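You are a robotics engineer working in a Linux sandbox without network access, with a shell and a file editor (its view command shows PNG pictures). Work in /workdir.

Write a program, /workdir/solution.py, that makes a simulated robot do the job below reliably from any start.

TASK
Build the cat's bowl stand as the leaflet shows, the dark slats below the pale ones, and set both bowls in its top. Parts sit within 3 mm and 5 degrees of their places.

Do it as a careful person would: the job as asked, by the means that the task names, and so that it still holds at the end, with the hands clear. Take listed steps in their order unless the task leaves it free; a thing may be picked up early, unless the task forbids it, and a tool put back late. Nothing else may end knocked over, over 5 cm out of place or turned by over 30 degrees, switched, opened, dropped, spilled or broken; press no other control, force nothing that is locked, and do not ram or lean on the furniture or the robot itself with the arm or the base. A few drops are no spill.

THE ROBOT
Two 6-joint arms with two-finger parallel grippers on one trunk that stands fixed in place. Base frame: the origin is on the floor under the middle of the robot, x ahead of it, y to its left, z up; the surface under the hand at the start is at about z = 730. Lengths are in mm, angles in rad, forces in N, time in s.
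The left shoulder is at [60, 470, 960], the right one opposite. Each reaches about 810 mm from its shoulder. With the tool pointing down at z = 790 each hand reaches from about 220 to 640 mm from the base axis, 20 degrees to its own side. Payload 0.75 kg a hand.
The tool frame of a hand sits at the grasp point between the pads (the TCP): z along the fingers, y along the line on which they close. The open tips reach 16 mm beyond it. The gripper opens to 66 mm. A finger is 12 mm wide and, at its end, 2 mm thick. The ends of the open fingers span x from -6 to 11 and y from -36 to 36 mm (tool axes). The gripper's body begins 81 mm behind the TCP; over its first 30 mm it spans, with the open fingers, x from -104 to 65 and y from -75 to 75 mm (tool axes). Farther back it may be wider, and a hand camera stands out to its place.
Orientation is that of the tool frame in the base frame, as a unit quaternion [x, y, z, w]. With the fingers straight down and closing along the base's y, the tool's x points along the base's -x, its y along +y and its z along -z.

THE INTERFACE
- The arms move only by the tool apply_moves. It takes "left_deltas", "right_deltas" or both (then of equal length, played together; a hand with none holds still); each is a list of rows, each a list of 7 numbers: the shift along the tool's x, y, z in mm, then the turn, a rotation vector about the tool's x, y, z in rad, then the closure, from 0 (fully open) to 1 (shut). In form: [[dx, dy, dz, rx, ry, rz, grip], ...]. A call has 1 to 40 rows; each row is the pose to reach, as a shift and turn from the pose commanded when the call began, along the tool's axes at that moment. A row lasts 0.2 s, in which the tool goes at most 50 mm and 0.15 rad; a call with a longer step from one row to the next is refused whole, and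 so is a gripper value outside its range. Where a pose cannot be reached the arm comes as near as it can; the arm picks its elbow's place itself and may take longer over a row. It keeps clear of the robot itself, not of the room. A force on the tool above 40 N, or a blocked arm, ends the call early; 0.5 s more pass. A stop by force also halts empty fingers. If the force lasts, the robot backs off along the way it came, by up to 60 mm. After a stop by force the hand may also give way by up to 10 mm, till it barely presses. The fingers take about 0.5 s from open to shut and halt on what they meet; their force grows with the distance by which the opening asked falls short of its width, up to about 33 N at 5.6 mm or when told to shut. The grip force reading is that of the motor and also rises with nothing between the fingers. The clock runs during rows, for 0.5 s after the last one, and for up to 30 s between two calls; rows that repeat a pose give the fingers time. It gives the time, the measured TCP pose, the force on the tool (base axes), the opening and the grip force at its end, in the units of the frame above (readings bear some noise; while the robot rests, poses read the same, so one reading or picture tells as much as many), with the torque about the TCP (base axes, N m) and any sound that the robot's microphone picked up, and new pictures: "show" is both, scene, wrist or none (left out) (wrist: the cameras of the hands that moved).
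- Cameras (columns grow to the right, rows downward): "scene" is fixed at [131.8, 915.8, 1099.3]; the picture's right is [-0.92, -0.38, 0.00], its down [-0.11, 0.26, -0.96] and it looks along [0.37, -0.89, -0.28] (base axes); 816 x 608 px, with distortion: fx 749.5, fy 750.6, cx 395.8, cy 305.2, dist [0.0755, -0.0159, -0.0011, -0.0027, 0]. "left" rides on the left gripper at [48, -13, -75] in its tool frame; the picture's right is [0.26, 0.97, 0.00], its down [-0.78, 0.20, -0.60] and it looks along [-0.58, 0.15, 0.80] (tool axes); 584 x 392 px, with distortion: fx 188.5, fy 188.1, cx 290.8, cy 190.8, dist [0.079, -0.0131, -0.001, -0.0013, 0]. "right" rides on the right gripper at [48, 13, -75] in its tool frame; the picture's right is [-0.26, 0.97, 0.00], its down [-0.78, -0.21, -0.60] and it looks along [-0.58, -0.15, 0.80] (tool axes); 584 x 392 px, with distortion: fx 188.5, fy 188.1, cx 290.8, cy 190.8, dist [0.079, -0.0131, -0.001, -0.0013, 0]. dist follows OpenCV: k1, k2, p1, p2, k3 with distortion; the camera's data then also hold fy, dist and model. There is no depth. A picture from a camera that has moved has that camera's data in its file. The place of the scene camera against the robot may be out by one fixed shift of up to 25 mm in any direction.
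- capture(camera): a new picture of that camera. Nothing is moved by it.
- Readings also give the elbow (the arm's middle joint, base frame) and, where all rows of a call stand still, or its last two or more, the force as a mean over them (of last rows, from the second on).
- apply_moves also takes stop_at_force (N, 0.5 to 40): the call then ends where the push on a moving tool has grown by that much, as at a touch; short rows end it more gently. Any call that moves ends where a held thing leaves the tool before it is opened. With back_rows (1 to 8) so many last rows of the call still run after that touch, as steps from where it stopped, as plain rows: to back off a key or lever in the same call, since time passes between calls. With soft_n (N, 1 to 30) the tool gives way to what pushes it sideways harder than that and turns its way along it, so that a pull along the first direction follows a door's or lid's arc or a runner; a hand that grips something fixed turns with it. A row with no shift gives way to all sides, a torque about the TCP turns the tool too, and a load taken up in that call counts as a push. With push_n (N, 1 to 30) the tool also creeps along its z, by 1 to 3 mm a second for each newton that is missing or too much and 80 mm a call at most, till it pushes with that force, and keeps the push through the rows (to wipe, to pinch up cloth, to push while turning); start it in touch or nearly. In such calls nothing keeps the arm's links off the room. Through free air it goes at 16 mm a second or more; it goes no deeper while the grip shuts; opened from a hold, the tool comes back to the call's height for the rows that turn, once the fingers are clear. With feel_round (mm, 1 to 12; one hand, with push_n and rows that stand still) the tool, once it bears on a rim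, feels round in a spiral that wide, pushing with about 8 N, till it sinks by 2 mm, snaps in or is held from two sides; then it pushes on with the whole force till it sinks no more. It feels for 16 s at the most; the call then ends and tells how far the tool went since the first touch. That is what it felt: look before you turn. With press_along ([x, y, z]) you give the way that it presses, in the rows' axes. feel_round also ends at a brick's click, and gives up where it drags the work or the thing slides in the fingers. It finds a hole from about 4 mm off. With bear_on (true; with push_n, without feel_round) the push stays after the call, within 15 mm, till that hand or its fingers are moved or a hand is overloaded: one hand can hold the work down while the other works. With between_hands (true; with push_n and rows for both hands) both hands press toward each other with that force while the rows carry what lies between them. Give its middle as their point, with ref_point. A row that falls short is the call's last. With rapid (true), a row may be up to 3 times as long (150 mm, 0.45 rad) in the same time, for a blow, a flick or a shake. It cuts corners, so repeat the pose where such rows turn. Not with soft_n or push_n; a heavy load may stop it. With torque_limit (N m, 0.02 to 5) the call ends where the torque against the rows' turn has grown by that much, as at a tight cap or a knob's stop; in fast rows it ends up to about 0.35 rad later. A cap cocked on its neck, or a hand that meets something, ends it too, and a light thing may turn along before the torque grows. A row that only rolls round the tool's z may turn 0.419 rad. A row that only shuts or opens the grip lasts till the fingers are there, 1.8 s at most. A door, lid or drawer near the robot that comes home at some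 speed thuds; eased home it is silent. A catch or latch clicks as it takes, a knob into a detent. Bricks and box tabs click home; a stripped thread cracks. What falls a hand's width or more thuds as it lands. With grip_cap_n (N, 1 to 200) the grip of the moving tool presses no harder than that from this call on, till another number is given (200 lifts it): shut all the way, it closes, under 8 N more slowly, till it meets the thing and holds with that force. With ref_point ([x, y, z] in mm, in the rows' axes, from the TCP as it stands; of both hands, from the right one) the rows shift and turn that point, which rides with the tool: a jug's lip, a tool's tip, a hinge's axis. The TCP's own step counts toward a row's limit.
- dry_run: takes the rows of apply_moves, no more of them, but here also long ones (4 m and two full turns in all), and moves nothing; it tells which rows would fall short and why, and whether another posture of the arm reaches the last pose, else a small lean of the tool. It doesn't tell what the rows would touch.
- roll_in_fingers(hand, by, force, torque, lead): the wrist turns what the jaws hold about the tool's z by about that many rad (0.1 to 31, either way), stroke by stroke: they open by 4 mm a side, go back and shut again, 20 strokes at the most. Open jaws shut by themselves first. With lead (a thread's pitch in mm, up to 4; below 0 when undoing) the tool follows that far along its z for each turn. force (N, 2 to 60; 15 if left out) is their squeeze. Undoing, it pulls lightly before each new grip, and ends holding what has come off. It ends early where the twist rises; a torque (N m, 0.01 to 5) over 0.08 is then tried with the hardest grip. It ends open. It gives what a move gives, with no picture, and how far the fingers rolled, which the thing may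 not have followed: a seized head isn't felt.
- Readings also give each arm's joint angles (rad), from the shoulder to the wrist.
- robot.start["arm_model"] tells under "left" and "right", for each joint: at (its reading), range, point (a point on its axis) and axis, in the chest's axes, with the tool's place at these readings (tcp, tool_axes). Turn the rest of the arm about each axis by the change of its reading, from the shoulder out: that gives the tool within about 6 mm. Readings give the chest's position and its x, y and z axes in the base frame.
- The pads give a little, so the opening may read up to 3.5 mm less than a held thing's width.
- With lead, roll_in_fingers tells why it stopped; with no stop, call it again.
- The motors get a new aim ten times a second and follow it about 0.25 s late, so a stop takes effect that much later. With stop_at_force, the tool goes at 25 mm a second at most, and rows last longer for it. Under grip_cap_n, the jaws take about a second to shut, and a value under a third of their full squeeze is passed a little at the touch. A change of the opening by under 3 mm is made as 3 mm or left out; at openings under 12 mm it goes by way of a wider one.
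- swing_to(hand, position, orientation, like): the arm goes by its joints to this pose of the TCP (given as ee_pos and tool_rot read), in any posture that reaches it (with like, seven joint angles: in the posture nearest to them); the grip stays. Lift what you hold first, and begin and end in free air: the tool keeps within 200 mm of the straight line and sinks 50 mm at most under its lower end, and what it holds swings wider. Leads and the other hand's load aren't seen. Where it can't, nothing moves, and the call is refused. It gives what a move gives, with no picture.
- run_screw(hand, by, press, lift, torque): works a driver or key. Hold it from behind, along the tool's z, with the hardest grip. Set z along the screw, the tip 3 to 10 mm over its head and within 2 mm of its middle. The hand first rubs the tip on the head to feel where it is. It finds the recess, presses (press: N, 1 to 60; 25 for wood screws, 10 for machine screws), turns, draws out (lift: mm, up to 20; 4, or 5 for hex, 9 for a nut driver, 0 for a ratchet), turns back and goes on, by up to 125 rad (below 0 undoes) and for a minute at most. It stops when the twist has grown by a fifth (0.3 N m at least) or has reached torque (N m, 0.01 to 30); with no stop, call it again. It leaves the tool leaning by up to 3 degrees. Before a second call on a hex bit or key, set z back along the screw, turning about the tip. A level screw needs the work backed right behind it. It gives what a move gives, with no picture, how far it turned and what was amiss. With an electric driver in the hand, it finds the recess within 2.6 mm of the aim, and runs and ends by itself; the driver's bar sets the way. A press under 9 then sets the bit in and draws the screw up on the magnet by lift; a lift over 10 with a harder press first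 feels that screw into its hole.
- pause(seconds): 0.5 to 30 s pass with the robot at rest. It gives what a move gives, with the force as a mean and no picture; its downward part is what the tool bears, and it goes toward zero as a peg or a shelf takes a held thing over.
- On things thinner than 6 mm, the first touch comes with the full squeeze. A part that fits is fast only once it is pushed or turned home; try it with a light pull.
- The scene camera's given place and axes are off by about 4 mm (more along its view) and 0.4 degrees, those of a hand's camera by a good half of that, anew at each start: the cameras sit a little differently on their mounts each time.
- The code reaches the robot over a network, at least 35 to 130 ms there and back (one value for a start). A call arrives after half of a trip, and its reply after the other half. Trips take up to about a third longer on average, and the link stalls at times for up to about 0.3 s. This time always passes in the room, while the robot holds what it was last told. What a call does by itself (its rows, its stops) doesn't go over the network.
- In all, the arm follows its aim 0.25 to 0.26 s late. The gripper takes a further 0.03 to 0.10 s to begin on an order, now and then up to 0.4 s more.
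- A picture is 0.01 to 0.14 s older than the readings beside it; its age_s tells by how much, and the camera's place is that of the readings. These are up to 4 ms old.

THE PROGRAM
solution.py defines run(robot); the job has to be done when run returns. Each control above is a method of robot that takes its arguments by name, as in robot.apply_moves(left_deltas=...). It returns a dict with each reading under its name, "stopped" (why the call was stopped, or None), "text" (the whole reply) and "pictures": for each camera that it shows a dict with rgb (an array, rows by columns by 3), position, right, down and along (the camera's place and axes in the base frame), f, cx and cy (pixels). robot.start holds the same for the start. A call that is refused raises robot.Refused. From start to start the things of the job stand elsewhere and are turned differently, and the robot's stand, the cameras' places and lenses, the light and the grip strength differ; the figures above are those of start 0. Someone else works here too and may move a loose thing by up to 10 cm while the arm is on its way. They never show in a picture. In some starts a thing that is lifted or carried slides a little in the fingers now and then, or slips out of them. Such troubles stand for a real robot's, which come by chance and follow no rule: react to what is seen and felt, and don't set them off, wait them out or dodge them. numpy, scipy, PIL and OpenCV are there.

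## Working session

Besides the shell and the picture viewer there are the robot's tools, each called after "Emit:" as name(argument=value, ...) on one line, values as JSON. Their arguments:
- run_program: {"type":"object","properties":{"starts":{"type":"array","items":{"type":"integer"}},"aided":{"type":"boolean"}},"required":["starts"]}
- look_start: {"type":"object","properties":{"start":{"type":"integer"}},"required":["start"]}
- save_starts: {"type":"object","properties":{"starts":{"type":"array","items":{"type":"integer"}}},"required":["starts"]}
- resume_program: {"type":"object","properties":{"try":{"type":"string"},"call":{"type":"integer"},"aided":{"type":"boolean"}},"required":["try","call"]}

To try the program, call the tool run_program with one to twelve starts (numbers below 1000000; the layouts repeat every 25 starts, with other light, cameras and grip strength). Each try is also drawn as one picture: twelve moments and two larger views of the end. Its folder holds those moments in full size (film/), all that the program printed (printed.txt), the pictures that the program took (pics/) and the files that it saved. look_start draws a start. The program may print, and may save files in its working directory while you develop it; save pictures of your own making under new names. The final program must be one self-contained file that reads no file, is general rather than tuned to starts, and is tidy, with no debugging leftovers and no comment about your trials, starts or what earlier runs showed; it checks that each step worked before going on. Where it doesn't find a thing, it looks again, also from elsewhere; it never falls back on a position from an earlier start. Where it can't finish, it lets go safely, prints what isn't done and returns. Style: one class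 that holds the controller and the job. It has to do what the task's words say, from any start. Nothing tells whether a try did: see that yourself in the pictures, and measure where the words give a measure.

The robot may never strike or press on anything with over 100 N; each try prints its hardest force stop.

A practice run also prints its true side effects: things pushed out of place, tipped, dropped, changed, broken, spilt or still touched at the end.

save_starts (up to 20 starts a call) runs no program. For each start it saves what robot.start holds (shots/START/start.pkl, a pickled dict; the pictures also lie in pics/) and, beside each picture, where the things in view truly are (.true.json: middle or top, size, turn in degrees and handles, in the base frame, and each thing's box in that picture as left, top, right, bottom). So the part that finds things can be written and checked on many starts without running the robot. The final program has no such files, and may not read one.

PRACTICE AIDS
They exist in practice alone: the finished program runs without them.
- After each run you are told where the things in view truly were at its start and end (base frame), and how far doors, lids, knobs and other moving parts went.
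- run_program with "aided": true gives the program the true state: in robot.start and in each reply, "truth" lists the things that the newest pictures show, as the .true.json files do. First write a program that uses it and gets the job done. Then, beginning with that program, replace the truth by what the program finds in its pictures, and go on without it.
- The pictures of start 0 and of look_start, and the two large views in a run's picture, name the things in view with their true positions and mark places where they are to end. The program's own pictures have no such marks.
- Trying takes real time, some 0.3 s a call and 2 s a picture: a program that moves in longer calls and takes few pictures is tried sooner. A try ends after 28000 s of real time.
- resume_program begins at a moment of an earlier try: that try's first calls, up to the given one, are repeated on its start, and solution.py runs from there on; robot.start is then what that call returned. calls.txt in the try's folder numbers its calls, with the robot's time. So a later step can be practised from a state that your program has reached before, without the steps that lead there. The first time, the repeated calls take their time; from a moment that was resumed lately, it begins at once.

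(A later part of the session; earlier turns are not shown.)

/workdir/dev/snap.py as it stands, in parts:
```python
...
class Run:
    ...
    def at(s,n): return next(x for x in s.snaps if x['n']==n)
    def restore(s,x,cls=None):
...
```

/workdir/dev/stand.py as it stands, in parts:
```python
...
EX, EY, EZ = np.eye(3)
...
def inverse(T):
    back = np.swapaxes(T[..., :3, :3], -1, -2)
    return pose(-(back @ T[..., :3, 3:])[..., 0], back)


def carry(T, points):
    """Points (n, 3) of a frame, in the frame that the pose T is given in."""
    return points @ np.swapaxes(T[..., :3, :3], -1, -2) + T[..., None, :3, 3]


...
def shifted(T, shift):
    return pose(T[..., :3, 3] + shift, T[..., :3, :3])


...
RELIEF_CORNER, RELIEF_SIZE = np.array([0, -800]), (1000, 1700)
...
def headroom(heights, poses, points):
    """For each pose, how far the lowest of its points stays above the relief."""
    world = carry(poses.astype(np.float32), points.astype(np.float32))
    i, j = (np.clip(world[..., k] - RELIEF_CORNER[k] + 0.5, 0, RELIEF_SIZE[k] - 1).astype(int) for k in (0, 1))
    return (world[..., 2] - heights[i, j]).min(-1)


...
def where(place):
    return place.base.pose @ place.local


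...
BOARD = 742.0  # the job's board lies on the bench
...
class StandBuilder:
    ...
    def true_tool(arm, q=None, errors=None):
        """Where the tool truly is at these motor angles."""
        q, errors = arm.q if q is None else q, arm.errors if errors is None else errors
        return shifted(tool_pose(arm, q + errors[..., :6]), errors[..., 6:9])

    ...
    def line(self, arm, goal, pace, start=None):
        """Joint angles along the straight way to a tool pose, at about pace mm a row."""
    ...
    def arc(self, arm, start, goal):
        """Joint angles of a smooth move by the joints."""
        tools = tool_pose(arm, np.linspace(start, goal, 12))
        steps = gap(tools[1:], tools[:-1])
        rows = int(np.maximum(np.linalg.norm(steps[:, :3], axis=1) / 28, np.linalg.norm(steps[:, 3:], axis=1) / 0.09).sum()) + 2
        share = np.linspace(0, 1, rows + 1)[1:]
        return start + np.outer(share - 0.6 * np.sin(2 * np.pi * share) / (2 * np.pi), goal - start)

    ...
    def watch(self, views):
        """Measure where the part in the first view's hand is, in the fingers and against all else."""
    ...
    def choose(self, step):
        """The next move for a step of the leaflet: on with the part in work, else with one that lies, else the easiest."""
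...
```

```bash
cd /workdir/dev; cat work.py
```

```text
    # ------------------------------------------------------------ planning

    def room(self, part, margin, slack=SLACK, cost=0.0, stretch=0.0):
        """What a hand that is about this part has to keep clear of, by the margin."""
        others = [body for body in self.things if body is not part]
        return Record(tight=relief(others, self.ground, margin), wide=relief(others, self.ground, 6), cost=cost,
                      opening=part.shape.width + slack, hand=hand_points(part.shape.width + slack), stretch=stretch)

    def efforts(self, arm, tools, room, drop=0.0, blind=1.0):
        """How awkward these poses are for a hand that may stop drop mm above them; infinite where impossible."""
        cost, lift = np.full(tools.shape[:-2], np.inf), np.zeros(tools.shape[:-2])
        fine = (tools[..., 2, 2] < -0.4) & (np.abs(tools[..., 2, 1]) < 0.75)
        fine[fine] = self.reachable(arm, shifted(tools[fine], 30 * EZ), room.stretch)
        lift[fine] = np.maximum(-headroom(room.tight, tools[fine], room.hand), 0)
        tools = shifted(tools, lift[..., None] * EZ)
        fine[fine] = (lift[fine] <= drop + room.stretch) & self.reachable(arm, tools[fine], room.stretch)
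        tools = tools[fine]
        q, span = self.motor_angles(arm, tools)
        slant = 2 * (1 + tools[:, 2, 2]) + 2 * blind * np.maximum(tools[:, 2, 0], 0)
        crowding = lift[fine] / 12 + np.clip(-headroom(room.wide, tools, room.hand) / 6, 0, 1)
        strain = np.maximum(span / 15 - 38.3, 0) + 4 * np.maximum(np.abs(q[:, 4] - 1.15) - 0.55, 0) + \
            np.maximum(np.abs(q[:, 5]) - 2.4, 0) + np.clip((230 - tools[:, 0, 3] + arm.tool * tools[:, 0, 2]) / 30, 0, 1.5)
        unlike = np.sum(((tools[:, None] - arm.shunned) / (0.3, 0.3, 0.3, 50)) ** 2, (2, 3))
        cost[fine] = slant + crowding + strain + 3 * np.exp(-unlike).sum(1)
        return cost

    def vacant(self, part, places):
        """Those of the places where no other loose part is in this one's way."""
        others = [body for body in self.things if not body.seat and not among(body, (part, self.plinth, self.rack))]
        heights = relief(others, 0, 3)
        return [place for place in places
                if among(place.base, self.things) and headroom(heights, where(place), part.shape.points) > 0]

    def plan(self, part, seat):
        """The first move of the best way from where a part is, at rest or held, to a seat; None if there is none."""
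        shape, arms = part.shape, list(self.arms.values())
        holder = next((arm for arm in arms if arm.held is part), None)
        room = self.room(part, 2)
        tighter = self.room(part, 1, stretch=STRETCH) if holder else self.room(part, 0, 4, STOPOVER)
        if not self.vacant(part, [seat]):
            return None
        goals, stops = [(seat, 0.0)], self.vacant(part, stops_on(self.rack, shape))

        def moves(arm, grasps, space):
            """For each grasp, the cost of the cheapest goal to carry the part to, and which that is."""
            costs = np.array([self.efforts(arm, where(goal) @ grasps, space, goal.drop, 1.0 if goal is seat else 0.3) + rest
                              for goal, rest in goals])
            return costs.min(0), costs.argmin(0)

        def first_move(place, onward, spaces):
            options = []
            for arm, (cost, choice) in zip(arms, onward):
                rows = np.flatnonzero(np.isfinite(cost))
                for space in spaces if len(rows) else ():
                    tools = (place @ shape.twins)[:, None] @ shape.grasps[rows]
                    total = self.efforts(arm, tools, space, blind=0.3) + (cost + shape.grasp_cost)[rows] + space.cost
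                    twin, k = np.unravel_index(total.argmin(), total.shape)
                    options.append(Record(cost=total[twin, k], arm=arm, twin=shape.twins[twin], opening=space.opening,
                                          grasp=shape.grasps[rows[k]], goal=goals[choice[rows[k]]][0]))
            return min(options, key=lambda option: option.cost, default=Record(cost=np.inf))

        for stopovers in range(3):
            onward = [moves(arm, shape.grasps, room) for arm in arms]
            if holder:
                cost, choice = moves(holder, inverse(holder.in_hand @ shape.twins), tighter)
                k = cost.argmin()
                best = Record(cost=cost[k], arm=holder, twin=shape.twins[k], goal=goals[choice[k]][0])
            else:
                best = first_move(part.pose, onward, (room, tighter))
            if best.cost < STOPOVER * (stopovers + 1) + 1 or holder and best.goal is seat and np.isfinite(best.cost):
                break
            goals = [(seat, 0.0)] + [(stop, STOPOVER + first_move(where(stop), onward, (room,)).cost) for stop in stops]
        best.part, best.seat = part, seat
        return best if np.isfinite(best.cost) else None

    def choose(self, step):
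        """The next move for a step of the leaflet: on with the part in work, else with one that lies, else the easiest."""
        held = [arm.held for arm in self.arms.values() if arm.held]
        for seat in step:
            loose = [body for body in self.things if body.shape is seat.shape and not body.seat]
            groups = [held] if held else [[body for body in loose if body is self.last],
                                          [body for body in loose if abs(body.pose[2, 2]) < 0.9], loose]
            for parts in () if seat.part else groups:
                moves = [move for move in (self.plan(part, seat) for part in parts if among(part, loose)) if move]
                if moves:
                    return min(moves, key=lambda move: move.cost)
        raise Trouble(f'no {step[0].shape.name} is found within reach')

    # ------------------------------------------------------------ handling

    @staticmethod
    def way_out(tool):
        """The way up that runs between the fingers."""
        return unit(EZ - tool[2, 1] * tool[:3, 1])

    def pick(self, move):
        """Take a part up, unless a close look calls for another plan."""
        arm, part = move.arm, move.part
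        self.park(self.other(arm))
        planned = part.pose = part.pose @ move.twin
        way = self.way_out(planned @ move.grasp)
        hover = shifted(planned @ move.grasp, 50 * way)
        self.travel(arm, shifted(hover, max(5 - headroom(self.heights(arm, 4), hover, hand_points(WIDEST)), 0) * EZ))
        views = self.pictures([arm])
        if not self.look(views, part, 4):
            return self.find_again(part)
        turned = part.shape is LEG and self.turn_grooves(views, part, 5)
        if turned or np.linalg.norm(part.pose[:3, 3] - planned[:3, 3]) > 4:
            return
        if not self.close_on(move, arm.bias @ part.pose @ move.grasp, way):
            self.let_go(arm, move.opening)
            self.find_again(part)
            raise Trouble(f'the fingers missed the {part.shape.name}')
        arm.held, arm.in_hand = part, inverse(self.seen_tool(arm)) @ part.pose
        arm.grasp, arm.origin = move.grasp, part.pose
        arm.in_hand[1, 3] = inverse(move.grasp)[1, 3]
        self.withdraw(arm, 40 * EZ)
        self.watch(self.pictures([arm], scene=False))

    def close_on(self, move, tool, way):
        """Go in to the grasp and shut the fingers; returns whether they hold the part there.

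        The top hangs level only by the very middle of its bridge, where that is narrowest.
        """
        arm, shape = move.arm, move.part.shape
        self.set_grip(arm, move.opening)
        self.lower(arm, shifted(tool, 26 * way), way)
        for attempt, along in enumerate((0, -2, 2, 0)):
            if attempt:
                self.set_grip(arm, move.opening)
            self.lower(arm, shifted(tool, along * np.cross(tool[:3, 1], EZ)), way, free=False)
            if gap(self.true_tool(arm), tool)[:3] @ way > 5.5:
                return False
            self.set_grip(arm, 0)
            if shape is not TOP or arm.opening < shape.width + 0.85:
                break
        return abs(arm.opening + 1 - shape.width) < 4.5

    def let_go(self, arm, opening):
        self.relax(arm)
        arm.held = None
        self.set_grip(arm, opening)
        self.withdraw(arm, 55 * self.way_out(self.true_tool(arm)))
        self.set_grip(arm, WIDEST)

    def set_down(self, arm):
        """Give up a grasp: set the part gently where it came from or on the rack, whichever is handier."""
        part, room = arm.held, self.room(arm.held, 1)
        grasp = arm.grasp if part.shape is TOP else inverse(arm.in_hand)
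        stops = [where(stop) for stop in self.vacant(part, stops_on(self.rack, part.shape)) if not stop.entry]
        tools = np.array([arm.origin, *stops])[:, None] @ part.shape.twins @ grasp
        costs = self.efforts(arm, tools, room, blind=0.3)
        costs[0] = np.minimum(costs[0] + 3, 100)
        costs += np.linalg.norm(gap(tools, self.true_tool(arm)) * np.repeat([0.01, 3], 3), axis=-1)
        tool = tools[np.unravel_index(costs.argmin(), costs.shape)]
        if np.linalg.norm(gap(tool, self.true_tool(arm))[:2]) > 20:
            self.park(self.other(arm))
            self.travel(arm, shifted(tool, 45 * EZ))
        for height in [*np.arange(min(gap(self.true_tool(arm), tool)[2] - 8, 40), 3, -8), -1]:
            self.lower(arm, shifted(tool, height * EZ), free=False)
            if gap(self.true_tool(arm), tool)[2] > height + 4.5:
                break
        self.let_go(arm, room.opening)
        part.pose = tool @ inverse(grasp)
        self.find_again(part)

    def find_again(self, part):
        """Look for a part near where it was thought to be, and forget it if it is not there."""
        views = self.examine(part)
        if not self.look(views, part, 12):
            self.forget(part)
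            raise Trouble(f'the {part.shape.name} is not where it was')
        if part.shape is LEG:
            self.turn_grooves(views, part, 2)

    def carry_to(self, arm, goal, height, aside=0.0, free=True):
        """Lower the held part to a height over its goal; returns whether it got there."""
        tool = arm.bias @ shifted(where(goal) @ pose(aside * EX), height * EZ) @ inverse(arm.in_hand)
        if not self.reachable(arm, tool, STRETCH + 2):
            raise Trouble(f'the {goal.name} is out of reach with this grasp')
        self.lower(arm, tool, free=free)
        return misfit(arm.held, goal)[:, 2].max() < height + 6

    def thread(self, eyes, goal):
        """Bring the held part into the mouth of its holes or grooves, trying anew where it catches."""
        arm = eyes[0]
        for aside in (0, 0, 1.2, -1.2):
            self.watch(self.pictures(eyes))
            if self.carry_to(arm, goal, goal.entry + 6, aside):
                if not goal.entry:
                    return
                self.watch(self.pictures(eyes, scene=False))
                self.carry_to(arm, goal, goal.entry - 8, aside, free=False)
                self.watch(self.pictures(eyes))
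                if misfit(arm.held, goal)[:, 2].max() < goal.entry - 3.5:
                    return
            self.withdraw(arm, (goal.entry + 22 - misfit(arm.held, goal)[:, 2].min()) * EZ)
        raise Trouble(f'the {goal.name} does not go in')

    def put(self, move):
        """Set the held part down at the move's goal, and check where it is then."""
        arm, part, goal = move.arm, move.part, move.goal
        arm.in_hand, other, eyes = arm.in_hand @ move.twin, self.other(arm), [arm]
        self.park(other)
        self.travel(arm, shifted(where(goal), (goal.entry + 24) * EZ) @ inverse(arm.in_hand))
        if goal.entry and not among(part.shape, (LEG, BOWL)):
            ends = carry(part.pose, np.outer([-0.9, 0, 0.9], part.shape.bounds[1] * EY))
            long = part.shape is not PANEL
            target = ends[np.argmax(other.side * ends[:, 1]) if long else 1]
            eyes += [other] * self.point_camera(other, part, target, 190 if long else 260)
        self.thread(eyes, goal)
        room = self.room(part, 1)
        lift = -headroom(room.tight, where(goal) @ inverse(arm.in_hand), room.hand)
        lift = np.clip(lift, -2, max(goal.entry - 8, 3))
        for height in [*np.arange(goal.entry - 28, lift + 4, -20), lift]:
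            if not self.carry_to(arm, goal, height, free=False):
                break
        self.let_go(arm, room.opening)
        part.pose = where(goal)
        views = self.pictures(eyes)
        if not self.look(views, part, 5) or not self.sits(part, goal) or \
                part.shape is LEG and self.turn_grooves(views, part, 5):
            self.find_again(part)
        self.tick_off()
        if goal is move.seat and not goal.part:
            raise Trouble(f'the {goal.name} does not sit right')

    def tick_off(self):
        """Count the seats as filled in which a part is seen to sit."""
        for seat in self.seats:
            for part in self.things:
                if part.shape is seat.shape and not part.seat and not seat.part and self.sits(part, seat):
                    seat.part, part.seat = part, seat

    @staticmethod
    def sits(part, place):
        align(part, where(place))
        return (np.abs(misfit(part, place)) < (5, 5, 2.8)).all()

    # ------------------------------------------------------------ the job

    def empty_hands(self):
        for arm in self.arms.values():
            if arm.held:
                self.set_grip(arm, 0)
                if arm.opening > 3:
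                    self.set_down(arm)
                else:
                    self.forget(arm.held)
                    self.let_go(arm, 30)

    def work(self):
        """Fill the seats in the leaflet's order, till all are done or troubles get too many."""
        troubles, troubled = 0, True
        for _ in range(150):
            step, aim = next((step for step in self.steps if not all(seat.part for seat in step)), None), None
            if step is None:
                return
            try:
                if troubled:
                    troubled = False
                    self.empty_hands()
                    self.stale = bool(self.missing())
                if self.stale and not any(arm.held for arm in self.arms.values()):
                    self.take_stock()
                    continue
                move = self.choose(step)
                self.last = move.part
                if move.arm.held:
                    aim = where(move.goal) @ inverse(move.arm.in_hand @ move.twin)
                    self.put(move)
                    troubles *= move.goal is not move.seat
                else:
                    aim = move.part.pose @ move.twin @ move.grasp
                    self.pick(move)
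            except (Trouble, self.robot.Refused) as trouble:
                self.note(trouble)
                troubles, troubled = troubles + 1, True
                if troubles > 8:
                    raise
                if aim is not None:
                    move.arm.shunned = np.vstack([move.arm.shunned, [aim]])

    def note(self, trouble):
        pass

    def build(self):
        for stages in ((self.survey, self.work), (self.empty_hands,), (self.park_both,)):
            try:
                for stage in stages:
                    stage()
            except (Trouble, self.robot.Refused) as trouble:
                print('Stopped because', trouble)
        undone = [seat.name for seat in self.seats if not seat.part]
        print('Not done: ' + ', '.join(undone) if undone else 'The stand is built and both bowls are in it.')
```

```bash
cd /workdir/dev; cat tracer.py rig.py build.py head.txt ed.py snap.py sm.py t14.py par.sh t34.py tr.py ovs.py
```

```text
import time, traceback, os
np.set_printoptions(precision=2,suppress=True,linewidth=200)
LOGF=[None]
def say(*a):
    s=' '.join(str(x) for x in a)
    if LOGF[0] is None: print(s)
    else: LOGF[0].write(s+'\n'); LOGF[0].flush()
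def g6(g): return '[%.1f %.1f %.1f|%.1f %.1f %.1f]'%(*g[:3],*np.degrees(g[3:]))
def tl(T): return 'h%d/l%d'%(np.degrees(np.arctan2(-T[0,1],T[1,1])),np.degrees(np.arctan2(-T[2,0],-T[2,2])))
def overlay(view,bodies,scale=2):
    im=np.clip(view.rgb,0,255).astype(np.uint8)[...,::-1].copy()
    im[view.free<0.5]=im[view.free<0.5]//4*3+np.array([40,0,0],np.uint8)
    im=cv2.resize(im,None,fx=scale,fy=scale,interpolation=cv2.INTER_CUBIC)
    for b in bodies:
        f=edge_points(view,b,bodies,spacing=4)
        if not len(f.at): continue
        f=find_steps(view,b,f,2); ok=((np.abs(f.offset)<0.7)*f.strength).max(1)>0
        for p,n,o in zip(f.at,f.across,ok):
            t=n[::-1]*(1,-1)*1.1; a=((p-t+.5)*scale-.5)*16; c=((p+t+.5)*scale-.5)*16
            cv2.line(im,tuple(int(x) for x in a),tuple(int(x) for x in c),(0,200,0) if o else (255,0,255),1,cv2.LINE_AA,4)
    return im
class Dev(StandBuilder):
    goal=None; out='.'; save=True
    def p(s,*a): say('#%d'%s.robot.n,*a)
    def note(s,t): s.p('TROUBLE',t)
    def travel(s,arm,goal):
        r=super().travel(arm,goal); g=gap(s.true_tool(arm),goal)
        if np.abs(g[:3]).max()>8: s.p('travel',arm.name,goal[:3,3].round(),'MISS',g6(g))
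        return r
    def lower(s,arm,goal,way=EZ,free=True):
        super().lower(arm,goal,way,free); g=gap(s.true_tool(arm),goal)
        h=misfit(arm.held,s.goal)[:,2] if arm.held and s.goal else None
        s.p('  down' if not free else '  low',g6(g),'F%.0f'%s.robot.last[arm.name+'_wrist_force'][2],'' if h is None else 'h %.1f..%.1f'%(h.min(),h.max()))
    def set_grip(s,arm,o):
        super().set_grip(arm,o)
        if o==0: s.p('  shut %.1f'%arm.opening)
    def report(s,tag,views,part,g,pl):
        t='  %s %s %.2f n=%s %s'%(tag,''.join(v.arm.name[0] if v.arm else 's' for v in views),agreement(part),part.support[:,0].round().astype(int),g6(g))
        if s.goal is not None: t+=' goal '+g6(gap(part.pose,where(s.goal)))
        a=views[0].arm; bias=np.linalg.norm((s.seen_tool(a)-s.true_tool(a))[:3,3]) if a else 0
        if bias>1: t+=' bias %.1f'%bias
        if np.abs(gap(s.plinth.pose,pl)[:3]).max()>.7: t+=' PLINTH '+g6(gap(s.plinth.pose,pl))
        for b in s.things:
            if b is not part and hasattr(b,'support') and b.support[:,0].sum()>50 and agreement(b)<.4: t+=' ?%s%s %.2f/%d'%(b.shape.name,b.pose[:2,3].round().astype(int),agreement(b),b.support[:,0].sum())
        s.p(t+s.err(views,part)); s.dump(views)
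    def dump(s,views):
        if not s.save: return
        os.makedirs(s.out+'/ov',exist_ok=True)
        for v in views: cv2.imwrite(s.out+'/ov/%03d%s.jpg'%(v.n,v.arm.name[0] if v.arm else 's'),overlay(v,s.things),[cv2.IMWRITE_JPEG_QUALITY,85])
    def picture(s,name):
        v=super().picture(name); v.n=s.robot.n; v.arms={n:(a.q,a.opening) for n,a in s.arms.items()}; v.truth=s.robot.last.get('truth') or []
        for t in v.truth:
            if 'plinth' in t['name']: s.tp=t
        return v
    tp=None
    def err(s,views,part):
        key={'leg':'leg','dark slat':'dark','pale slat':'pale','end panel':'panel','top':'top','bowl':'bowl'}.get(part.shape.name)
        T=[t for v in views for t in v.truth if key and key in t['name']]
        if not T or not s.tp: return ''
        c=carry(part.pose,np.array([[0,0,-18*(part.shape is BOWL)]]))[0]-s.plinth.pose[:3,3]
        R=spin(EZ,rad((s.tp['yaw']+180)%180-90)-turn_of(s.plinth.pose)[2])[:3,:3]
        d=min((R@c+np.array(s.tp['centre'])+[0,0,1.5]-t['centre'] for t in T),key=np.linalg.norm)
        return ' ERR%s'%d.round(1) if np.abs(d).max()>2.4 else ''
    def second_guess(s,views,part,doubt,elsewhere=()):
        m,T=merit(part),part.pose; r=super().second_guess(views,part,doubt,elsewhere)
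        if r: s.p('  GUESS merit was %.1f'%m,g6(gap(part.pose,T)))
        return r
    def turn_grooves(s,views,leg,lead=0.0):
        r=super().turn_grooves(views,leg,lead)
        if r and lead: s.p('  GROOVES turned')
        return r
    snapf=None
    def snap(s,kind,views,part,arg=None):
        if s.snapf is None: s.snapf=open(s.out+'/snaps.pkl','wb')
        ix=lambda b: next((k for k,o in enumerate(s.things) if o is b),None)
        pickle.dump(dict(kind=kind,n=s.robot.n,arg=arg,part=ix(part),views=[(v.n,v.arm.name if v.arm else 'scene',v.arms) for v in views],
            things=[(b.shape.name,b.pose,b.seat.name if b.seat else None) for b in s.things],site=s.site,scene_pose=s.scene_pose,balance=dict(s.balance),
            goal=s.goal and (s.goal.name,s.goal.base.shape.name,s.goal.local,s.goal.entry),
            arms={n:dict({k:copy.copy(v) for k,v in vars(a).items() if k not in('held','lens')},held=ix(a.held)) for n,a in s.arms.items()}),s.snapf); s.snapf.flush()
    def look(s,views,part,distance):
        s.snap('look',views,part,distance)
        T,pl=part.pose,s.plinth.pose; r=super().look(views,part,distance); s.report('look',views,part,gap(part.pose,T),pl); return r
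    def watch(s,views):
        s.snap('watch',views,views[0].arm.held); a=views[0].arm; T,pl=a.in_hand.copy(),s.plinth.pose; r=super().watch(views); s.report('watch',views,a.held,gap(a.in_hand,T),pl); return r
    def forget(s,b):
        s.p('FORGET',b.shape.name,b.pose[:3,3].round(),'%.2f'%agreement(b) if hasattr(b,'support') else ''); super().forget(b)
    def search_all(s,views):
        old=list(s.things); super().search_all(views)
        s.p('FOUND',' '.join('%s%s:%.2f'%(b.shape.name,b.pose[:3,3].round().astype(int).tolist(),agreement(b)) for b in s.things if not among(b,old)) if s.rounds else len(s.things),'MISSING',[(a.name,n) for a,n in s.missing()])
        if s.rounds or s.missing(): s.dump(views)
    def pick(s,move):
        part=move.part; s.goal=None; s.p('PICK',part.shape.name,part.pose[:3,3].round(),move.arm.name,carry(move.grasp,PINCH[None])[0].round(),tl(part.pose@move.twin@move.grasp),'cost %.1f open %d'%(move.cost,move.opening),'for',move.goal.name)
        return super().pick(move)
    def set_down(s,arm):
        s.p('SETDOWN',arm.held.shape.name); return super().set_down(arm)
    def put(s,move):
        s.goal=move.goal; s.p('PUT',move.goal.name,where(move.goal)[:3,3].round(),tl(where(move.goal)@inverse(move.arm.in_hand@move.twin)))
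        try: return super().put(move)
        finally: s.goal=None
def dev_run(robot,main):
    LOGF[0]=open('trace.txt','w'); t=time.time()
    b=Dev(Logged(robot))
    try: getattr(b,main)()
    except Exception: say(traceback.format_exc()); print(traceback.format_exc()[-300:])
    say('real %.0f s'%(time.time()-t),'cpu %.0f'%time.process_time(),'undone',[x.name for x in b.seats if not x.part])
"""Development wrapper: logs calls and replies (pictures as PNG bytes), and replays them."""
import pickle, copy, cv2, numpy as np
def pack(r):
    r=dict(r)
    if r.get('pictures'):
        r['pictures']={k:{**p,'rgb':cv2.imencode('.png',np.asarray(p['rgb']),[cv2.IMWRITE_PNG_COMPRESSION,1])[1].tobytes()} for k,p in r['pictures'].items()}
    return r
def unpack(r):
    r=dict(r)
    if r.get('pictures'):
        r['pictures']={k:{**p,'rgb':cv2.imdecode(np.frombuffer(p['rgb'],np.uint8),1)} for k,p in r['pictures'].items()}
    return r
class Logged:
    def __init__(s,robot):
        s._r=robot; s.start=robot.start; s.Refused=robot.Refused; s._f=open('calls.pkl','wb'); s.n=0; s.last=robot.start
        pickle.dump(('start',{},pack(robot.start)),s._f)
    def __getattr__(s,name):
        def call(**k):
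            try: r=getattr(s._r,name)(**k)
            except s.Refused as e:
                pickle.dump((name,k,str(e)),s._f); s._f.flush(); raise
            s.n+=1; s.last=r
            pickle.dump((name,k,pack(r)),s._f); s._f.flush(); return r
        return call
def read_log(d):
    L=[]
    with open(d+'/calls.pkl','rb') as f:
        while True:
            try: L.append(pickle.load(f))
            except EOFError: return L
class End(BaseException): pass
class Replay:
    class Refused(Exception): pass
    def __init__(s,d,stop=None):
        s.L=read_log(d); s.start=unpack(s.L[0][2]); s.n=0; s.stop=stop; s.last=s.start
    def __getattr__(s,name):
        def call(**k):
            if s.n+1>=len(s.L) or s.n==s.stop: raise End()
            s.n+=1; nm,kk,r=s.L[s.n]
            if nm!=name or (name=='capture' and kk!=k): raise End(f'diverged at {s.n}: {nm} vs {name}')
            if isinstance(r,str): raise s.Refused(r)
            s.last=r
            return unpack(r)
        return call
"""python build.py [final | dev [MAIN]]: joins the pieces into dev/stand.py and writes solution.py"""
import sys,os,re
D='/workdir/dev/'
def text(n):
    s=open(D+n).read()
    return re.sub(r'^(from \S+ import .*|import \S+( as \S+)?)\n','',s,flags=re.M).strip('\n')+'\n'
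HEAD=open(D+'head.txt').read()
body=HEAD+'\n'+text('geo.py')+'\n\n'+text('vis.py')+'\n\n'+''.join(text(n)+'\n\n' for n in ('plan.py',) if os.path.exists(D+n))+text('job.py')+''.join('\n'+text(n) for n in ('see.py','find.py','work.py') if os.path.exists(D+n))
open(D+'stand.py','w').write(body)
mode=sys.argv[1] if len(sys.argv)>1 else ''
if mode=='final':
    open('/workdir/solution.py','w').write(body+'\n\ndef run(robot):\n    StandBuilder(robot).build()\n')
elif mode=='dev':
    open('/workdir/solution.py','w').write(body+'\n\n'+open(D+'rig.py').read()+'\n'+open(D+'tracer.py').read()+(open(D+sys.argv[3]).read() if len(sys.argv)>3 else '')+'\ndef run(robot):\n    dev_run(robot,%r)\n'%(sys.argv[2] if len(sys.argv)>2 else 'build'))
"""Builds the cat's bowl stand with two arms."""
from types import SimpleNamespace as Record

import cv2
import numpy as np
from scipy.linalg import block_diag
from scipy.ndimage import uniform_filter
from scipy.spatial import cKDTree
from scipy.spatial.transform import Rotation
def sub(f,a,b,n=1):
    s=open(f).read(); assert s.count(a)>=1,(f,a); open(f,'w').write(s.replace(a,b) if n==0 else s.replace(a,b,n))
def cut(f,a,b,new):
    s=open(f).read(); i=s.index(a); j=s.index(b,i) if b else len(s); open(f,'w').write(s[:i]+new+s[j:])
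from t9 import *
import glob
exec(open('/workdir/dev/tracer.py').read())
SH={s.name:s for s,_ in KIT}
class Run:
    def __init__(s,name):
        s.d=glob.glob('/workdir/runs/'+name)[0]; s.R=Replay(s.d); s.snaps=[]
        with open(s.d+'/snaps.pkl','rb') as f:
            while True:
                try: s.snaps.append(pickle.load(f))
                except EOFError: break
    def at(s,n): return next(x for x in s.snaps if x['n']==n)
    def restore(s,x,cls=None):
        b=(cls or Dev)(s.R); b.snap=lambda *a:None; b.save=False; b.out='/tmp'
        for n,p,seat in x['things']:
            o={'plinth':b.plinth,'rack':b.rack}.get(n) or thing(SH[n],p); o.pose=p; b.things.append(o)
            if seat: o.seat=next(t for t in b.seats if t.name==seat); o.seat.part=o
        b.site,b.scene_pose,b.balance=x['site'],x['scene_pose'],x['balance']; b.set_ground(BOARD)
        for n,a in x['arms'].items():
            vars(b.arms[n]).update(copy.deepcopy(a)); b.arms[n].held=None if a['held'] is None else b.things[a['held']]
        for o in b.things: o.support=np.zeros((1,2))
        for a in b.arms.values():
            if hasattr(a,'given_mount'): a.mount=nudge(a.given_mount,a.errors[9:]); a.errors=np.r_[a.errors[:9],np.zeros(6)]; a.doubt[9:]=0; a.doubt[:,9:]=0; a.doubt[9:,9:]=np.diag(ARM_ERRORS[9:]**2)/4
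        views=[]
        for n,name,arms in x['views']:
            for k,(q,o) in arms.items(): b.arms[k].q,b.arms[k].opening=q,o
            s.R.n=n-1; views.append(b.picture(name))
        if x['goal']: g=x['goal']; b.goal=Record(name=g[0],base=b.plinth if g[1]=='plinth' else b.rack,local=g[2],entry=g[3])
        return b,views,b.things[x['part']]
"""sm.py RUN: short summary of every try of a run"""
import sys,glob,re
for d in sorted(glob.glob('/workdir/runs/%s*'%sys.argv[1])):
    L=open(d+'/trace.txt').read().split('\n'); print('==',d.split('/')[-1],L[-2][:150] if len(L)>1 else 'EMPTY'); cur=None; tries=0; out=[]
    for l in L:
        w=l.split()
        if len(w)<2: continue
        if w[1] in('PUT','PICK'):
            if cur and tries>2: out.append('%s tries=%d'%(cur,tries))
            cur=' '.join(w[:5]).split('[')[0]+(w[-1] if w[1]=='PUT' else ''); tries=0
        if w[1]=='low' and 'PUT' in (cur or ''): tries+=1; tries+=tries==1
        if w[1] in('TROUBLE','FORGET','SETDOWN','GROOVES','travel','Traceback') or w[1]=='FOUND' and not l.endswith('MISSING []') or w[1]=='FOUND' and len(w)>5 or 'Error' in l: out.append(l[:150])
        if 'ERR' in l and '-e' in sys.argv: out.append('%s %s %s %s'%(w[0],cur,w[1],l[l.index('ERR'):]))
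        m=re.search(r' F(\d+)',l)
        if m and int(m.group(1))>14: out.append('%s %s F%s'%(w[0],cur,m.group(1)))
    print('\n'.join('   '+o for o in out))
"""Plan whole builds offline from cached surveys: t14.py [-v] starts..."""
from t9 import *
exec(open('tracer.py').read())
class R:
    Refused=Exception
    def __init__(s,n): s.start=pickle.load(open(f'/workdir/shots/{n}/start.pkl','rb'))
SH={s.name:s for s,_ in KIT}; SH.update(dark=DARK_SLAT,pale=PALE_SLAT,panel=PANEL)
def world(s):
    b=StandBuilder(R(s)); th,vs,ar=pickle.load(open(f'/workdir/v/found{s}.pkl','rb'))
    for n,p in th:
        o={'plinth':b.plinth,'rack':b.rack}.get(n) or thing(SH[n],p); o.pose=p; b.things.append(o)
    for k,(e,d) in ar.items(): b.arms[k].errors=e
    b.site=b.plinth.pose; b.set_ground(BOARD); return b
if __name__=='__main__':
  V='-v' in sys.argv
  for s in [int(a) for a in sys.argv[1:] if a!='-v']:
    b=world(s); t=time.time(); out=[]
    for step in b.steps:
        while not all(x.part for x in step):
            try: m=b.choose(step)
            except Trouble as e: out.append('\n  NO PLAN %s'%e); break
            part=b.last=m.part; part.pose=part.pose@m.twin; pk=carry(m.grasp,PINCH[None])[0]
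            if V or m.cost>6 and m.goal is m.seat or m.cost>11 or part.shape is LEG and m.goal is not m.seat: out.append('\n  %s %.1f: %s %s %s>%s %s'%(m.seat.name,m.cost,m.arm.name[0],pk.round().astype(int),tl(part.pose@m.grasp),tl(where(m.goal)@m.grasp),'' if m.goal is m.seat else 'rack'))
            part.pose=where(m.goal)
            if m.goal is m.seat: part.seat,m.seat.part=m.seat,part
    print(s,round(time.time()-t),''.join(out),flush=True)
#!/bin/bash
export OMP_NUM_THREADS=1 OPENBLAS_NUM_THREADS=1
cd /workdir/dev; python build.py
python $1 0 3 5 10 12 > ../v/o1.txt 2>&1 &
python $1 13 14 17 18 22 > ../v/o2.txt 2>&1; wait; cat ../v/o1.txt ../v/o2.txt
import sys,glob,re,numpy as np
num=lambda s:[float(x) for x in re.findall(r'-?\d+\.?\d*',s)]
for d in sorted(glob.glob('/workdir/runs/015*')+glob.glob('/workdir/runs/013*')):
    cur=''; state=0; out=[]
    for l in open(d+'/trace.txt'):
        w=l.split()
        if len(w)<2: continue
        if w[1] in('PUT','PICK','SETDOWN'): cur=l if w[1]=='PUT' and 'leg' in l else ''; state=0; out+=[' |'+w[2][0]+w[3][0]+w[-1].split('/')[1]]*bool(cur)
        if not cur: continue
        if w[1]=='low': state=1
        elif w[1]=='down' and state==1: g=num(l[l.index('['):l.index(']')]); F=num(l[l.index(' F'):])[0]; h=num(l[l.index(' h '):].replace('..',' '))[0]; state=2
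        elif w[1]=='watch' and state==2:
            p=num(l[l.index('goal'):])[:6]; state=0
            out.append('ok%.0f'%h if h<10.5 else '[%.1f F%d %.1f,%.1f y%.1f]'%(h,F,p[0],p[1],p[5]))
    print(d[-11:],' '.join(out))
"""tr.py RUN_startS from to key: truth of things whose name has key, per capture"""
import sys
from rig import *
L=read_log('/workdir/runs/'+sys.argv[1]); last=None
for i in range(int(sys.argv[2]),min(int(sys.argv[3]),len(L))):
    nm,k,r=L[i]
    if isinstance(r,str): print(i,nm,r); continue
    if nm=='capture':
        t=[(t['centre'],t['yaw'],t.get('tilt')) for t in r.get('truth',[]) if sys.argv[4] in t['name']]
        print(i,k['camera'][0],' '.join('(%d %d %d y%d t%s)'%(*c,y,ti) for c,y,ti in t))
    elif len(sys.argv)>5:
        h=sys.argv[5]; print(i,'   mv',len(k.get(h+'_deltas',[])),r[h+'_ee_pos'],'open',r[h+'_opening'],'gf',r[h+'_grip_force'],'F',r[h+'_wrist_force'],'t',r['time'],r['stopped'] or '',[x for x in r['text'].split('\n') if 'sound' in x or 'reach' in x or 'heard' in x])
import sys,cv2,numpy as np
"""ovs.py RUN cols scale name[:x0,y0,x1,y1] ..."""
run,cols,sc=sys.argv[1],int(sys.argv[2]),float(sys.argv[3]); ims=[]
import glob
run=glob.glob('/workdir/runs/'+run+'*')[0]
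for n in sys.argv[4:]:
    n,*c=n.split(':'); im=cv2.imread(f'{run}/ov/{n}.jpg')
    if c: x0,y0,x1,y1=map(int,c[0].split(',')); im=im[y0:y1,x0:x1]
    im=cv2.resize(im,None,fx=sc,fy=sc,interpolation=cv2.INTER_AREA); cv2.putText(im,n,(4,16),0,.55,(0,255,255),2); ims.append(im)
h=max(i.shape[0] for i in ims); w=max(i.shape[1] for i in ims)
M=np.zeros((h*((len(ims)+cols-1)//cols),w*cols,3),np.uint8)
for k,i in enumerate(ims): M[k//cols*h:k//cols*h+i.shape[0],k%cols*w:k%cols*w+i.shape[1]]=i
cv2.imwrite('/workdir/v/a.png',M)
```

```bash
cd /workdir; cp -r dev /tmp/dev_backup_015; ls runs; df -h . | tail -1; free -m; cd dev; python sm.py 015 | cut -c1-220 | head -120
```

```text
003_start4
004_start0
005_start0
006_start2
006_start6
006_start8
007_start0
007_start14
008_start10
008_start12
008_start13
008_start17
008_start18
008_start22
008_start3
008_start5
009_start7
010_start7
011_start7
012_start26
012_start27
012_start28
013_start25
013_start26
013_start28
013_start29
013_start30
013_start31
013_start32
013_start33
014_start28
014_start33
015_start34
015_start35
015_start36
015_start37
015_start38
015_start39
015_start40
015_start41
015_start42
015_start43
015_start44
015_start45
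/dev/vda        252G  8.3G   73G  11% /
               total        used        free      shared  buff/cache   available
Mem:            3984         292        3770          13          89        3691
Swap:              0           0           0
== 015_start34 real 891 s cpu 104 undone []
   #182 travel right [435.  70. 882.] MISS [-0.3 -1.7 -8.3|-0.6 0.4 0.1]
   #213 PUT far pale slath-90/l40 tries=3
   #348 PUT top h0/l2 tries=3
== 015_start35 real 1677 s cpu 225 undone ['left bowl']
   #132 TROUBLE the far right leg does not go in
   #133 SETDOWN leg
   #99 PUT far right legh0/l45 tries=5
   #164 PUT far right legh0/l61 tries=5
   #213 PUT far left legh0/l22 tries=4
   #326 PUT far dark slath-90/l40 tries=5
   #395 TROUBLE the near dark slat is out of reach with this grasp
   #396 SETDOWN dark slat
   #481 PUT far pale slath-90/l45 tries=4
   #528 FORGET bowl [ 458. -328.  782.] 0.22
   #593 FOUND bowl[426, -336, 783]:0.92 MISSING []
   #623 PUT right end panelh0/l25 tries=3
   #760 TROUBLE the left hand was stopped: stopped in row 6 (left hand): the held thing left the tool; the commanded pose is now the measured one
   #761 FORGET bowl [436. 132. 906.] 0.93
   #801 FOUND bowl[769, -429, 770]:0.58 MISSING []
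   #810 FORGET bowl [ 769. -430.  770.] 0.29
   #810 TROUBLE the bowl is not where it was
   #849 FOUND bowl[730, -421, 775]:0.61 MISSING []
   #858 FORGET bowl [ 729. -420.  776.] 0.14
   #858 TROUBLE the bowl is not where it was
   #895 FOUND bowl[705, 150, 777]:0.61 MISSING []
   #895 TROUBLE no bowl is found within reach
   #895 TROUBLE no bowl is found within reach
   #895 TROUBLE no bowl is found within reach
   #895 TROUBLE no bowl is found within reach
   #895 TROUBLE no bowl is found within reach
   #895 TROUBLE no bowl is found within reach
== 015_start36 real 1271 s cpu 158 undone []
   #110 TROUBLE the far right leg does not go in
   #111 SETDOWN leg
   #133   GROOVES turned
   #76 PUT far right legh0/l51 tries=5
   #136   GROOVES turned
   #179 TROUBLE the far right leg does not go in
   #180 SETDOWN leg
   #202   GROOVES turned
   #145 PUT far right legh-179/l-44 tries=5
   #206   GROOVES turned
   #215 PUT far right legh0/l59 tries=3
   #273 PUT near right legh-89/l46 tries=3
   #437 PUT far pale slath-89/l46 tries=3
== 015_start37 real 1102 s cpu 140 undone []
   #46   GROOVES turned
   #72   GROOVES turned
   #88 #81 PUT rack h0/l-37 F17
   #81 PUT rack h0/l-37 tries=3
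   #141 PUT far left legh0/l22 tries=3
   #308 PUT far pale slath-89/l45 tries=3
== 015_start38 real 1181 s cpu 143 undone []
   #41 FOUND 13 MISSING [('leg', 2)]
   #78 FOUND leg[363, 165, 790]:0.82 leg[360, -92, 790]:0.71 MISSING []
   #87 PUT far right legh0/l46 tries=5
   #318 PUT far pale slath-89/l44 tries=3
   #525 TROUBLE the right hand was stopped: stopped in row 6 (right hand): the held thing left the tool; the commanded pose is now the measured one
   #526 FORGET bowl [ 603. -332.  896.] 0.93
   #567 FOUND bowl[601, -364, 784]:0.95 MISSING []
== 015_start39 real 885 s cpu 104 undone []
   #49 PUT far right legh-89/l45 tries=3
   #250 PUT near pale slath90/l25 tries=3
== 015_start40 real 1025 s cpu 120 undone []
   #102 PUT near right legh90/l14 tries=5
== 015_start41 real 998 s cpu 114 undone []
   #209 TROUBLE the near dark slat is out of reach with this grasp
   #210 SETDOWN dark slat
== 015_start42 EMPTY

== 015_start43 real 633 s cpu 81 undone ['far pale slat', 'near pale slat', 'right end panel', 'left end panel', 'top', 'right bowl', 'left bowl']
   #51 PUT far right legh0/l37 tries=4
   #190 PUT far dark slath-90/l45 tries=3
   #263 TROUBLE there is no clear way for the left hand
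   #264 SETDOWN pale slat
   #264 TROUBLE there is no clear way for the left hand
   #265 SETDOWN pale slat
   #265 TROUBLE there is no clear way for the left hand
   #266 SETDOWN pale slat
   #266 TROUBLE there is no clear way for the left hand
   #267 SETDOWN pale slat
   #267 TROUBLE there is no clear way for the left hand
   #268 SETDOWN pale slat
   #268 TROUBLE there is no clear way for the left hand
   #269 SETDOWN pale slat
   #269 TROUBLE there is no clear way for the left hand
   #270 SETDOWN pale slat
   #270 TROUBLE there is no clear way for the left hand
   #271 SETDOWN pale slat
   #271 TROUBLE there is no clear way for the left hand
   #272 SETDOWN pale slat
== 015_start44 real 2079 s cpu 319 undone ['top', 'right bowl', 'left bowl']
   #45   GROOVES turned
   #49   GROOVES turned
   #53   GROOVES turned
   #57   GROOVES turned
   #61   GROOVES turned
   #65   GROOVES turned
   #69   GROOVES turned
   #73   GROOVES turned
   #77   GROOVES turned
   #81   GROOVES turned
   #85   GROOVES turned
   #89   GROOVES turned
   #93   GROOVES turned
   #97   GROOVES turned
   #101   GROOVES turned
   #105   GROOVES turned
   #109   GROOVES turned
   #113   GROOVES turned
   #117   GROOVES turned
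   #121   GROOVES turned
   #125   GROOVES turned
   #129   GROOVES turned
   #133   GROOVES turned
   #137   GROOVES turned
   #141   GROOVES turned
   #145   GROOVES turned
   #149   GROOVES turned
```

```bash
cd /workdir; grep -n "" runs/015_start43/trace.txt | sed -n '/#24[0-9]/,/#265/p' | cut -c1-220 | head -40; sed -n '/#40 /,/#70 /p' runs/015_start44/trace.txt | cut -c1-200 | head -40; sed -n '/#195 /,/#260 /p' runs/015_start44/trace.txt | cut -c1-200 | head -50
```

```text
112:#240   down [0.3 -0.0 0.7|-0.2 0.2 -0.1] F1 h 56.1..56.8
113:#243   watch rls 0.91 n=[ 47 104  51] [-0.1 0.2 0.0|-0.1 -0.1 -0.1] goal [0.3 0.0 56.2|-0.1 0.2 0.1]
114:#244   down [0.2 -0.1 -1.7|-0.0 0.1 -0.1] F1 h 34.1..34.3
115:#245   down [0.5 0.6 0.4|0.0 -0.0 -0.1] F1 h 16.4..16.6
116:#246   down [-0.1 0.1 0.6|0.1 -0.1 -0.2] F0 h 10.2..10.7
117:#253   look rls 0.88 n=[70 20 48] [-0.2 -0.0 -0.1|-0.1 0.3 -0.0] goal [-0.2 -0.0 -0.1|-0.1 0.3 -0.1]
118:#253 PICK pale slat [ 360. -296.  758.] left [  0. 100.   8.] h-93/l49 cost 5.7 open 21 for far pale slat
119:#257   look ls 0.96 n=[76 13] [-0.4 0.5 0.1|-0.0 -0.1 0.1]
120:#259   low [1.0 0.2 -0.2|-0.0 -0.1 -0.1] F3 
121:#260   down [0.7 0.2 0.9|0.2 0.1 0.3] F2 
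122:#261   shut 6.8
123:#263   watch l 0.64 n=[29] [-0.9 0.2 0.2|-0.6 0.2 0.1]
124:#263 PUT far pale slat [624.  35. 813.] h-90/l50
125:#263 TROUBLE there is no clear way for the left hand
126:#264   shut 6.8
127:#264 SETDOWN pale slat
128:#264 TROUBLE there is no clear way for the left hand
129:#265   shut 6.8
```

```bash
cd /workdir/dev; cat t9.py; cat > t35.py <<'E'
from snap import *
r=Run('015_start43'); b,views,part=r.restore(r.at(263)); arm=b.arms['left']
b.watch(views)
m=b.choose(b.steps[2]); print(m.goal.name,m.cost)
arm.in_hand=arm.in_hand@m.twin; goal=shifted(where(m.goal),(m.goal.entry+24)*EZ)@inverse(arm.in_hand)
heights, bulk = np.maximum(b.heights(arm, 12), BOARD + 85), b.bulk(arm)
ends = np.array([b.true_tool(arm), goal]); print(ends[:,:3,3], b.true_tool(b.arms['right'])[:3,3])
lifts = np.clip(18 - headroom(heights, ends, bulk), 0, 160); print(lifts)
for extra in range(0,200,25):
    up, down = (b.line(arm, shifted(end, (lift + extra) * EZ), 16, end) for end, lift in zip(ends, lifts))
    across = b.arc(arm, up[-1], down[-1]); T=b.true_tool(arm,across); h=headroom(heights,T,bulk); print(extra,h.round(),T[h.argmin(),:3,3])
    w=carry(T[h.argmin()],bulk); i,j=(np.clip(w[:,k]-RELIEF_CORNER[k]+.5,0,RELIEF_SIZE[k]-1).astype(int) for k in(0,1)); k=(w[:,2]-heights[i,j]).argmin(); print('   ',w[k],heights[i[k],j[k]])
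E
python build.py; python t35.py
```

```text
import sys,time; sys.path.insert(0,'/workdir/dev')
from dbg import *
from rig import *
def replay(d,main='survey',cls=StandBuilder,stop=None):
    b=cls(Replay(d,stop))
    try: getattr(b,main)()
    except End as e: print('end',e)
    return b
if __name__=='__main__':
    b=replay('runs/007_start14')
    sheet([draw(v,[b.plinth],1,(0,0,584,290)) for v in b.views[9:]],3)
#263   watch l 0.64 n=[29] [-0.9 0.2 0.2|-0.6 0.2 0.1]
far pale slat 2.5872495237890067
[[ 366.51 -190.55  814.37]
 [ 625.05  140.18  887.11]] [ 327.97 -400.68  998.44]
[160.     9.07]
0 [-290. -295. -215. -222. -230.   72.   58.   48.   48.   42.   39.   37.   19.   18.   18.   18.   18.] [ 386.43 -177.21  968.47]
    [ 372.13 -411.86  929.02] 1223.5988
25 [-265. -270. -190. -197. -206.   97.   83.   73.   72.   67.   64.   62.   44.   43.   43.   43.   43.] [ 386.43 -177.25  993.46]
    [ 372.04 -411.9   953.99] 1223.5988
50 [-242. -246. -167. -173. -181.  121.  107.   98.   98.   92.   89.   87.   69.   68.   68.   68.   68.] [ 383.4  -173.   1016.79]
    [ 369.04 -407.66  977.42] 1223.5988
75 [-220. -224. -144. -150. -158.  145.  131.  121.  123.  118.  114.  112.   94.   93.   93.   93.   93.] [ 379.12 -166.99 1038.91]
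    [ 364.87 -401.7   999.75] 1223.5988
100 [-199. -203. -123. -129.  176.  168.  160.  144.  136.  141.  138.  136.  133.  117.  117.  117.  117.] [ 374.39 -160.31 1059.99]
    [ 360.16 -395.03 1020.92] 1223.5988
125 [-179. -183. -188. -110.  194.  186.  170.  161.  165.  161.  159.  157.  154.  139.  139.  139.] [ 385.65 -142.53 1075.9 ]
    [ 372.18 -377.03 1035.25] 1223.5988
150 [-160. -164. -169.  221.  214.  206.  198.  181.  174.  182.  180.  179.  178.  176.  161.  161.] [ 380.16 -135.31 1095.18]
    [ 366.67 -369.82 1054.63] 1223.5988
175 [-142. -146. -151.  240.  233.  225.  218.  201.  194.  203.  201.  200.  199.  199.  197.  197.] [ 374.46 -127.81 1113.5 ]
    [ 360.96 -362.34 1073.03] 1223.5988
```

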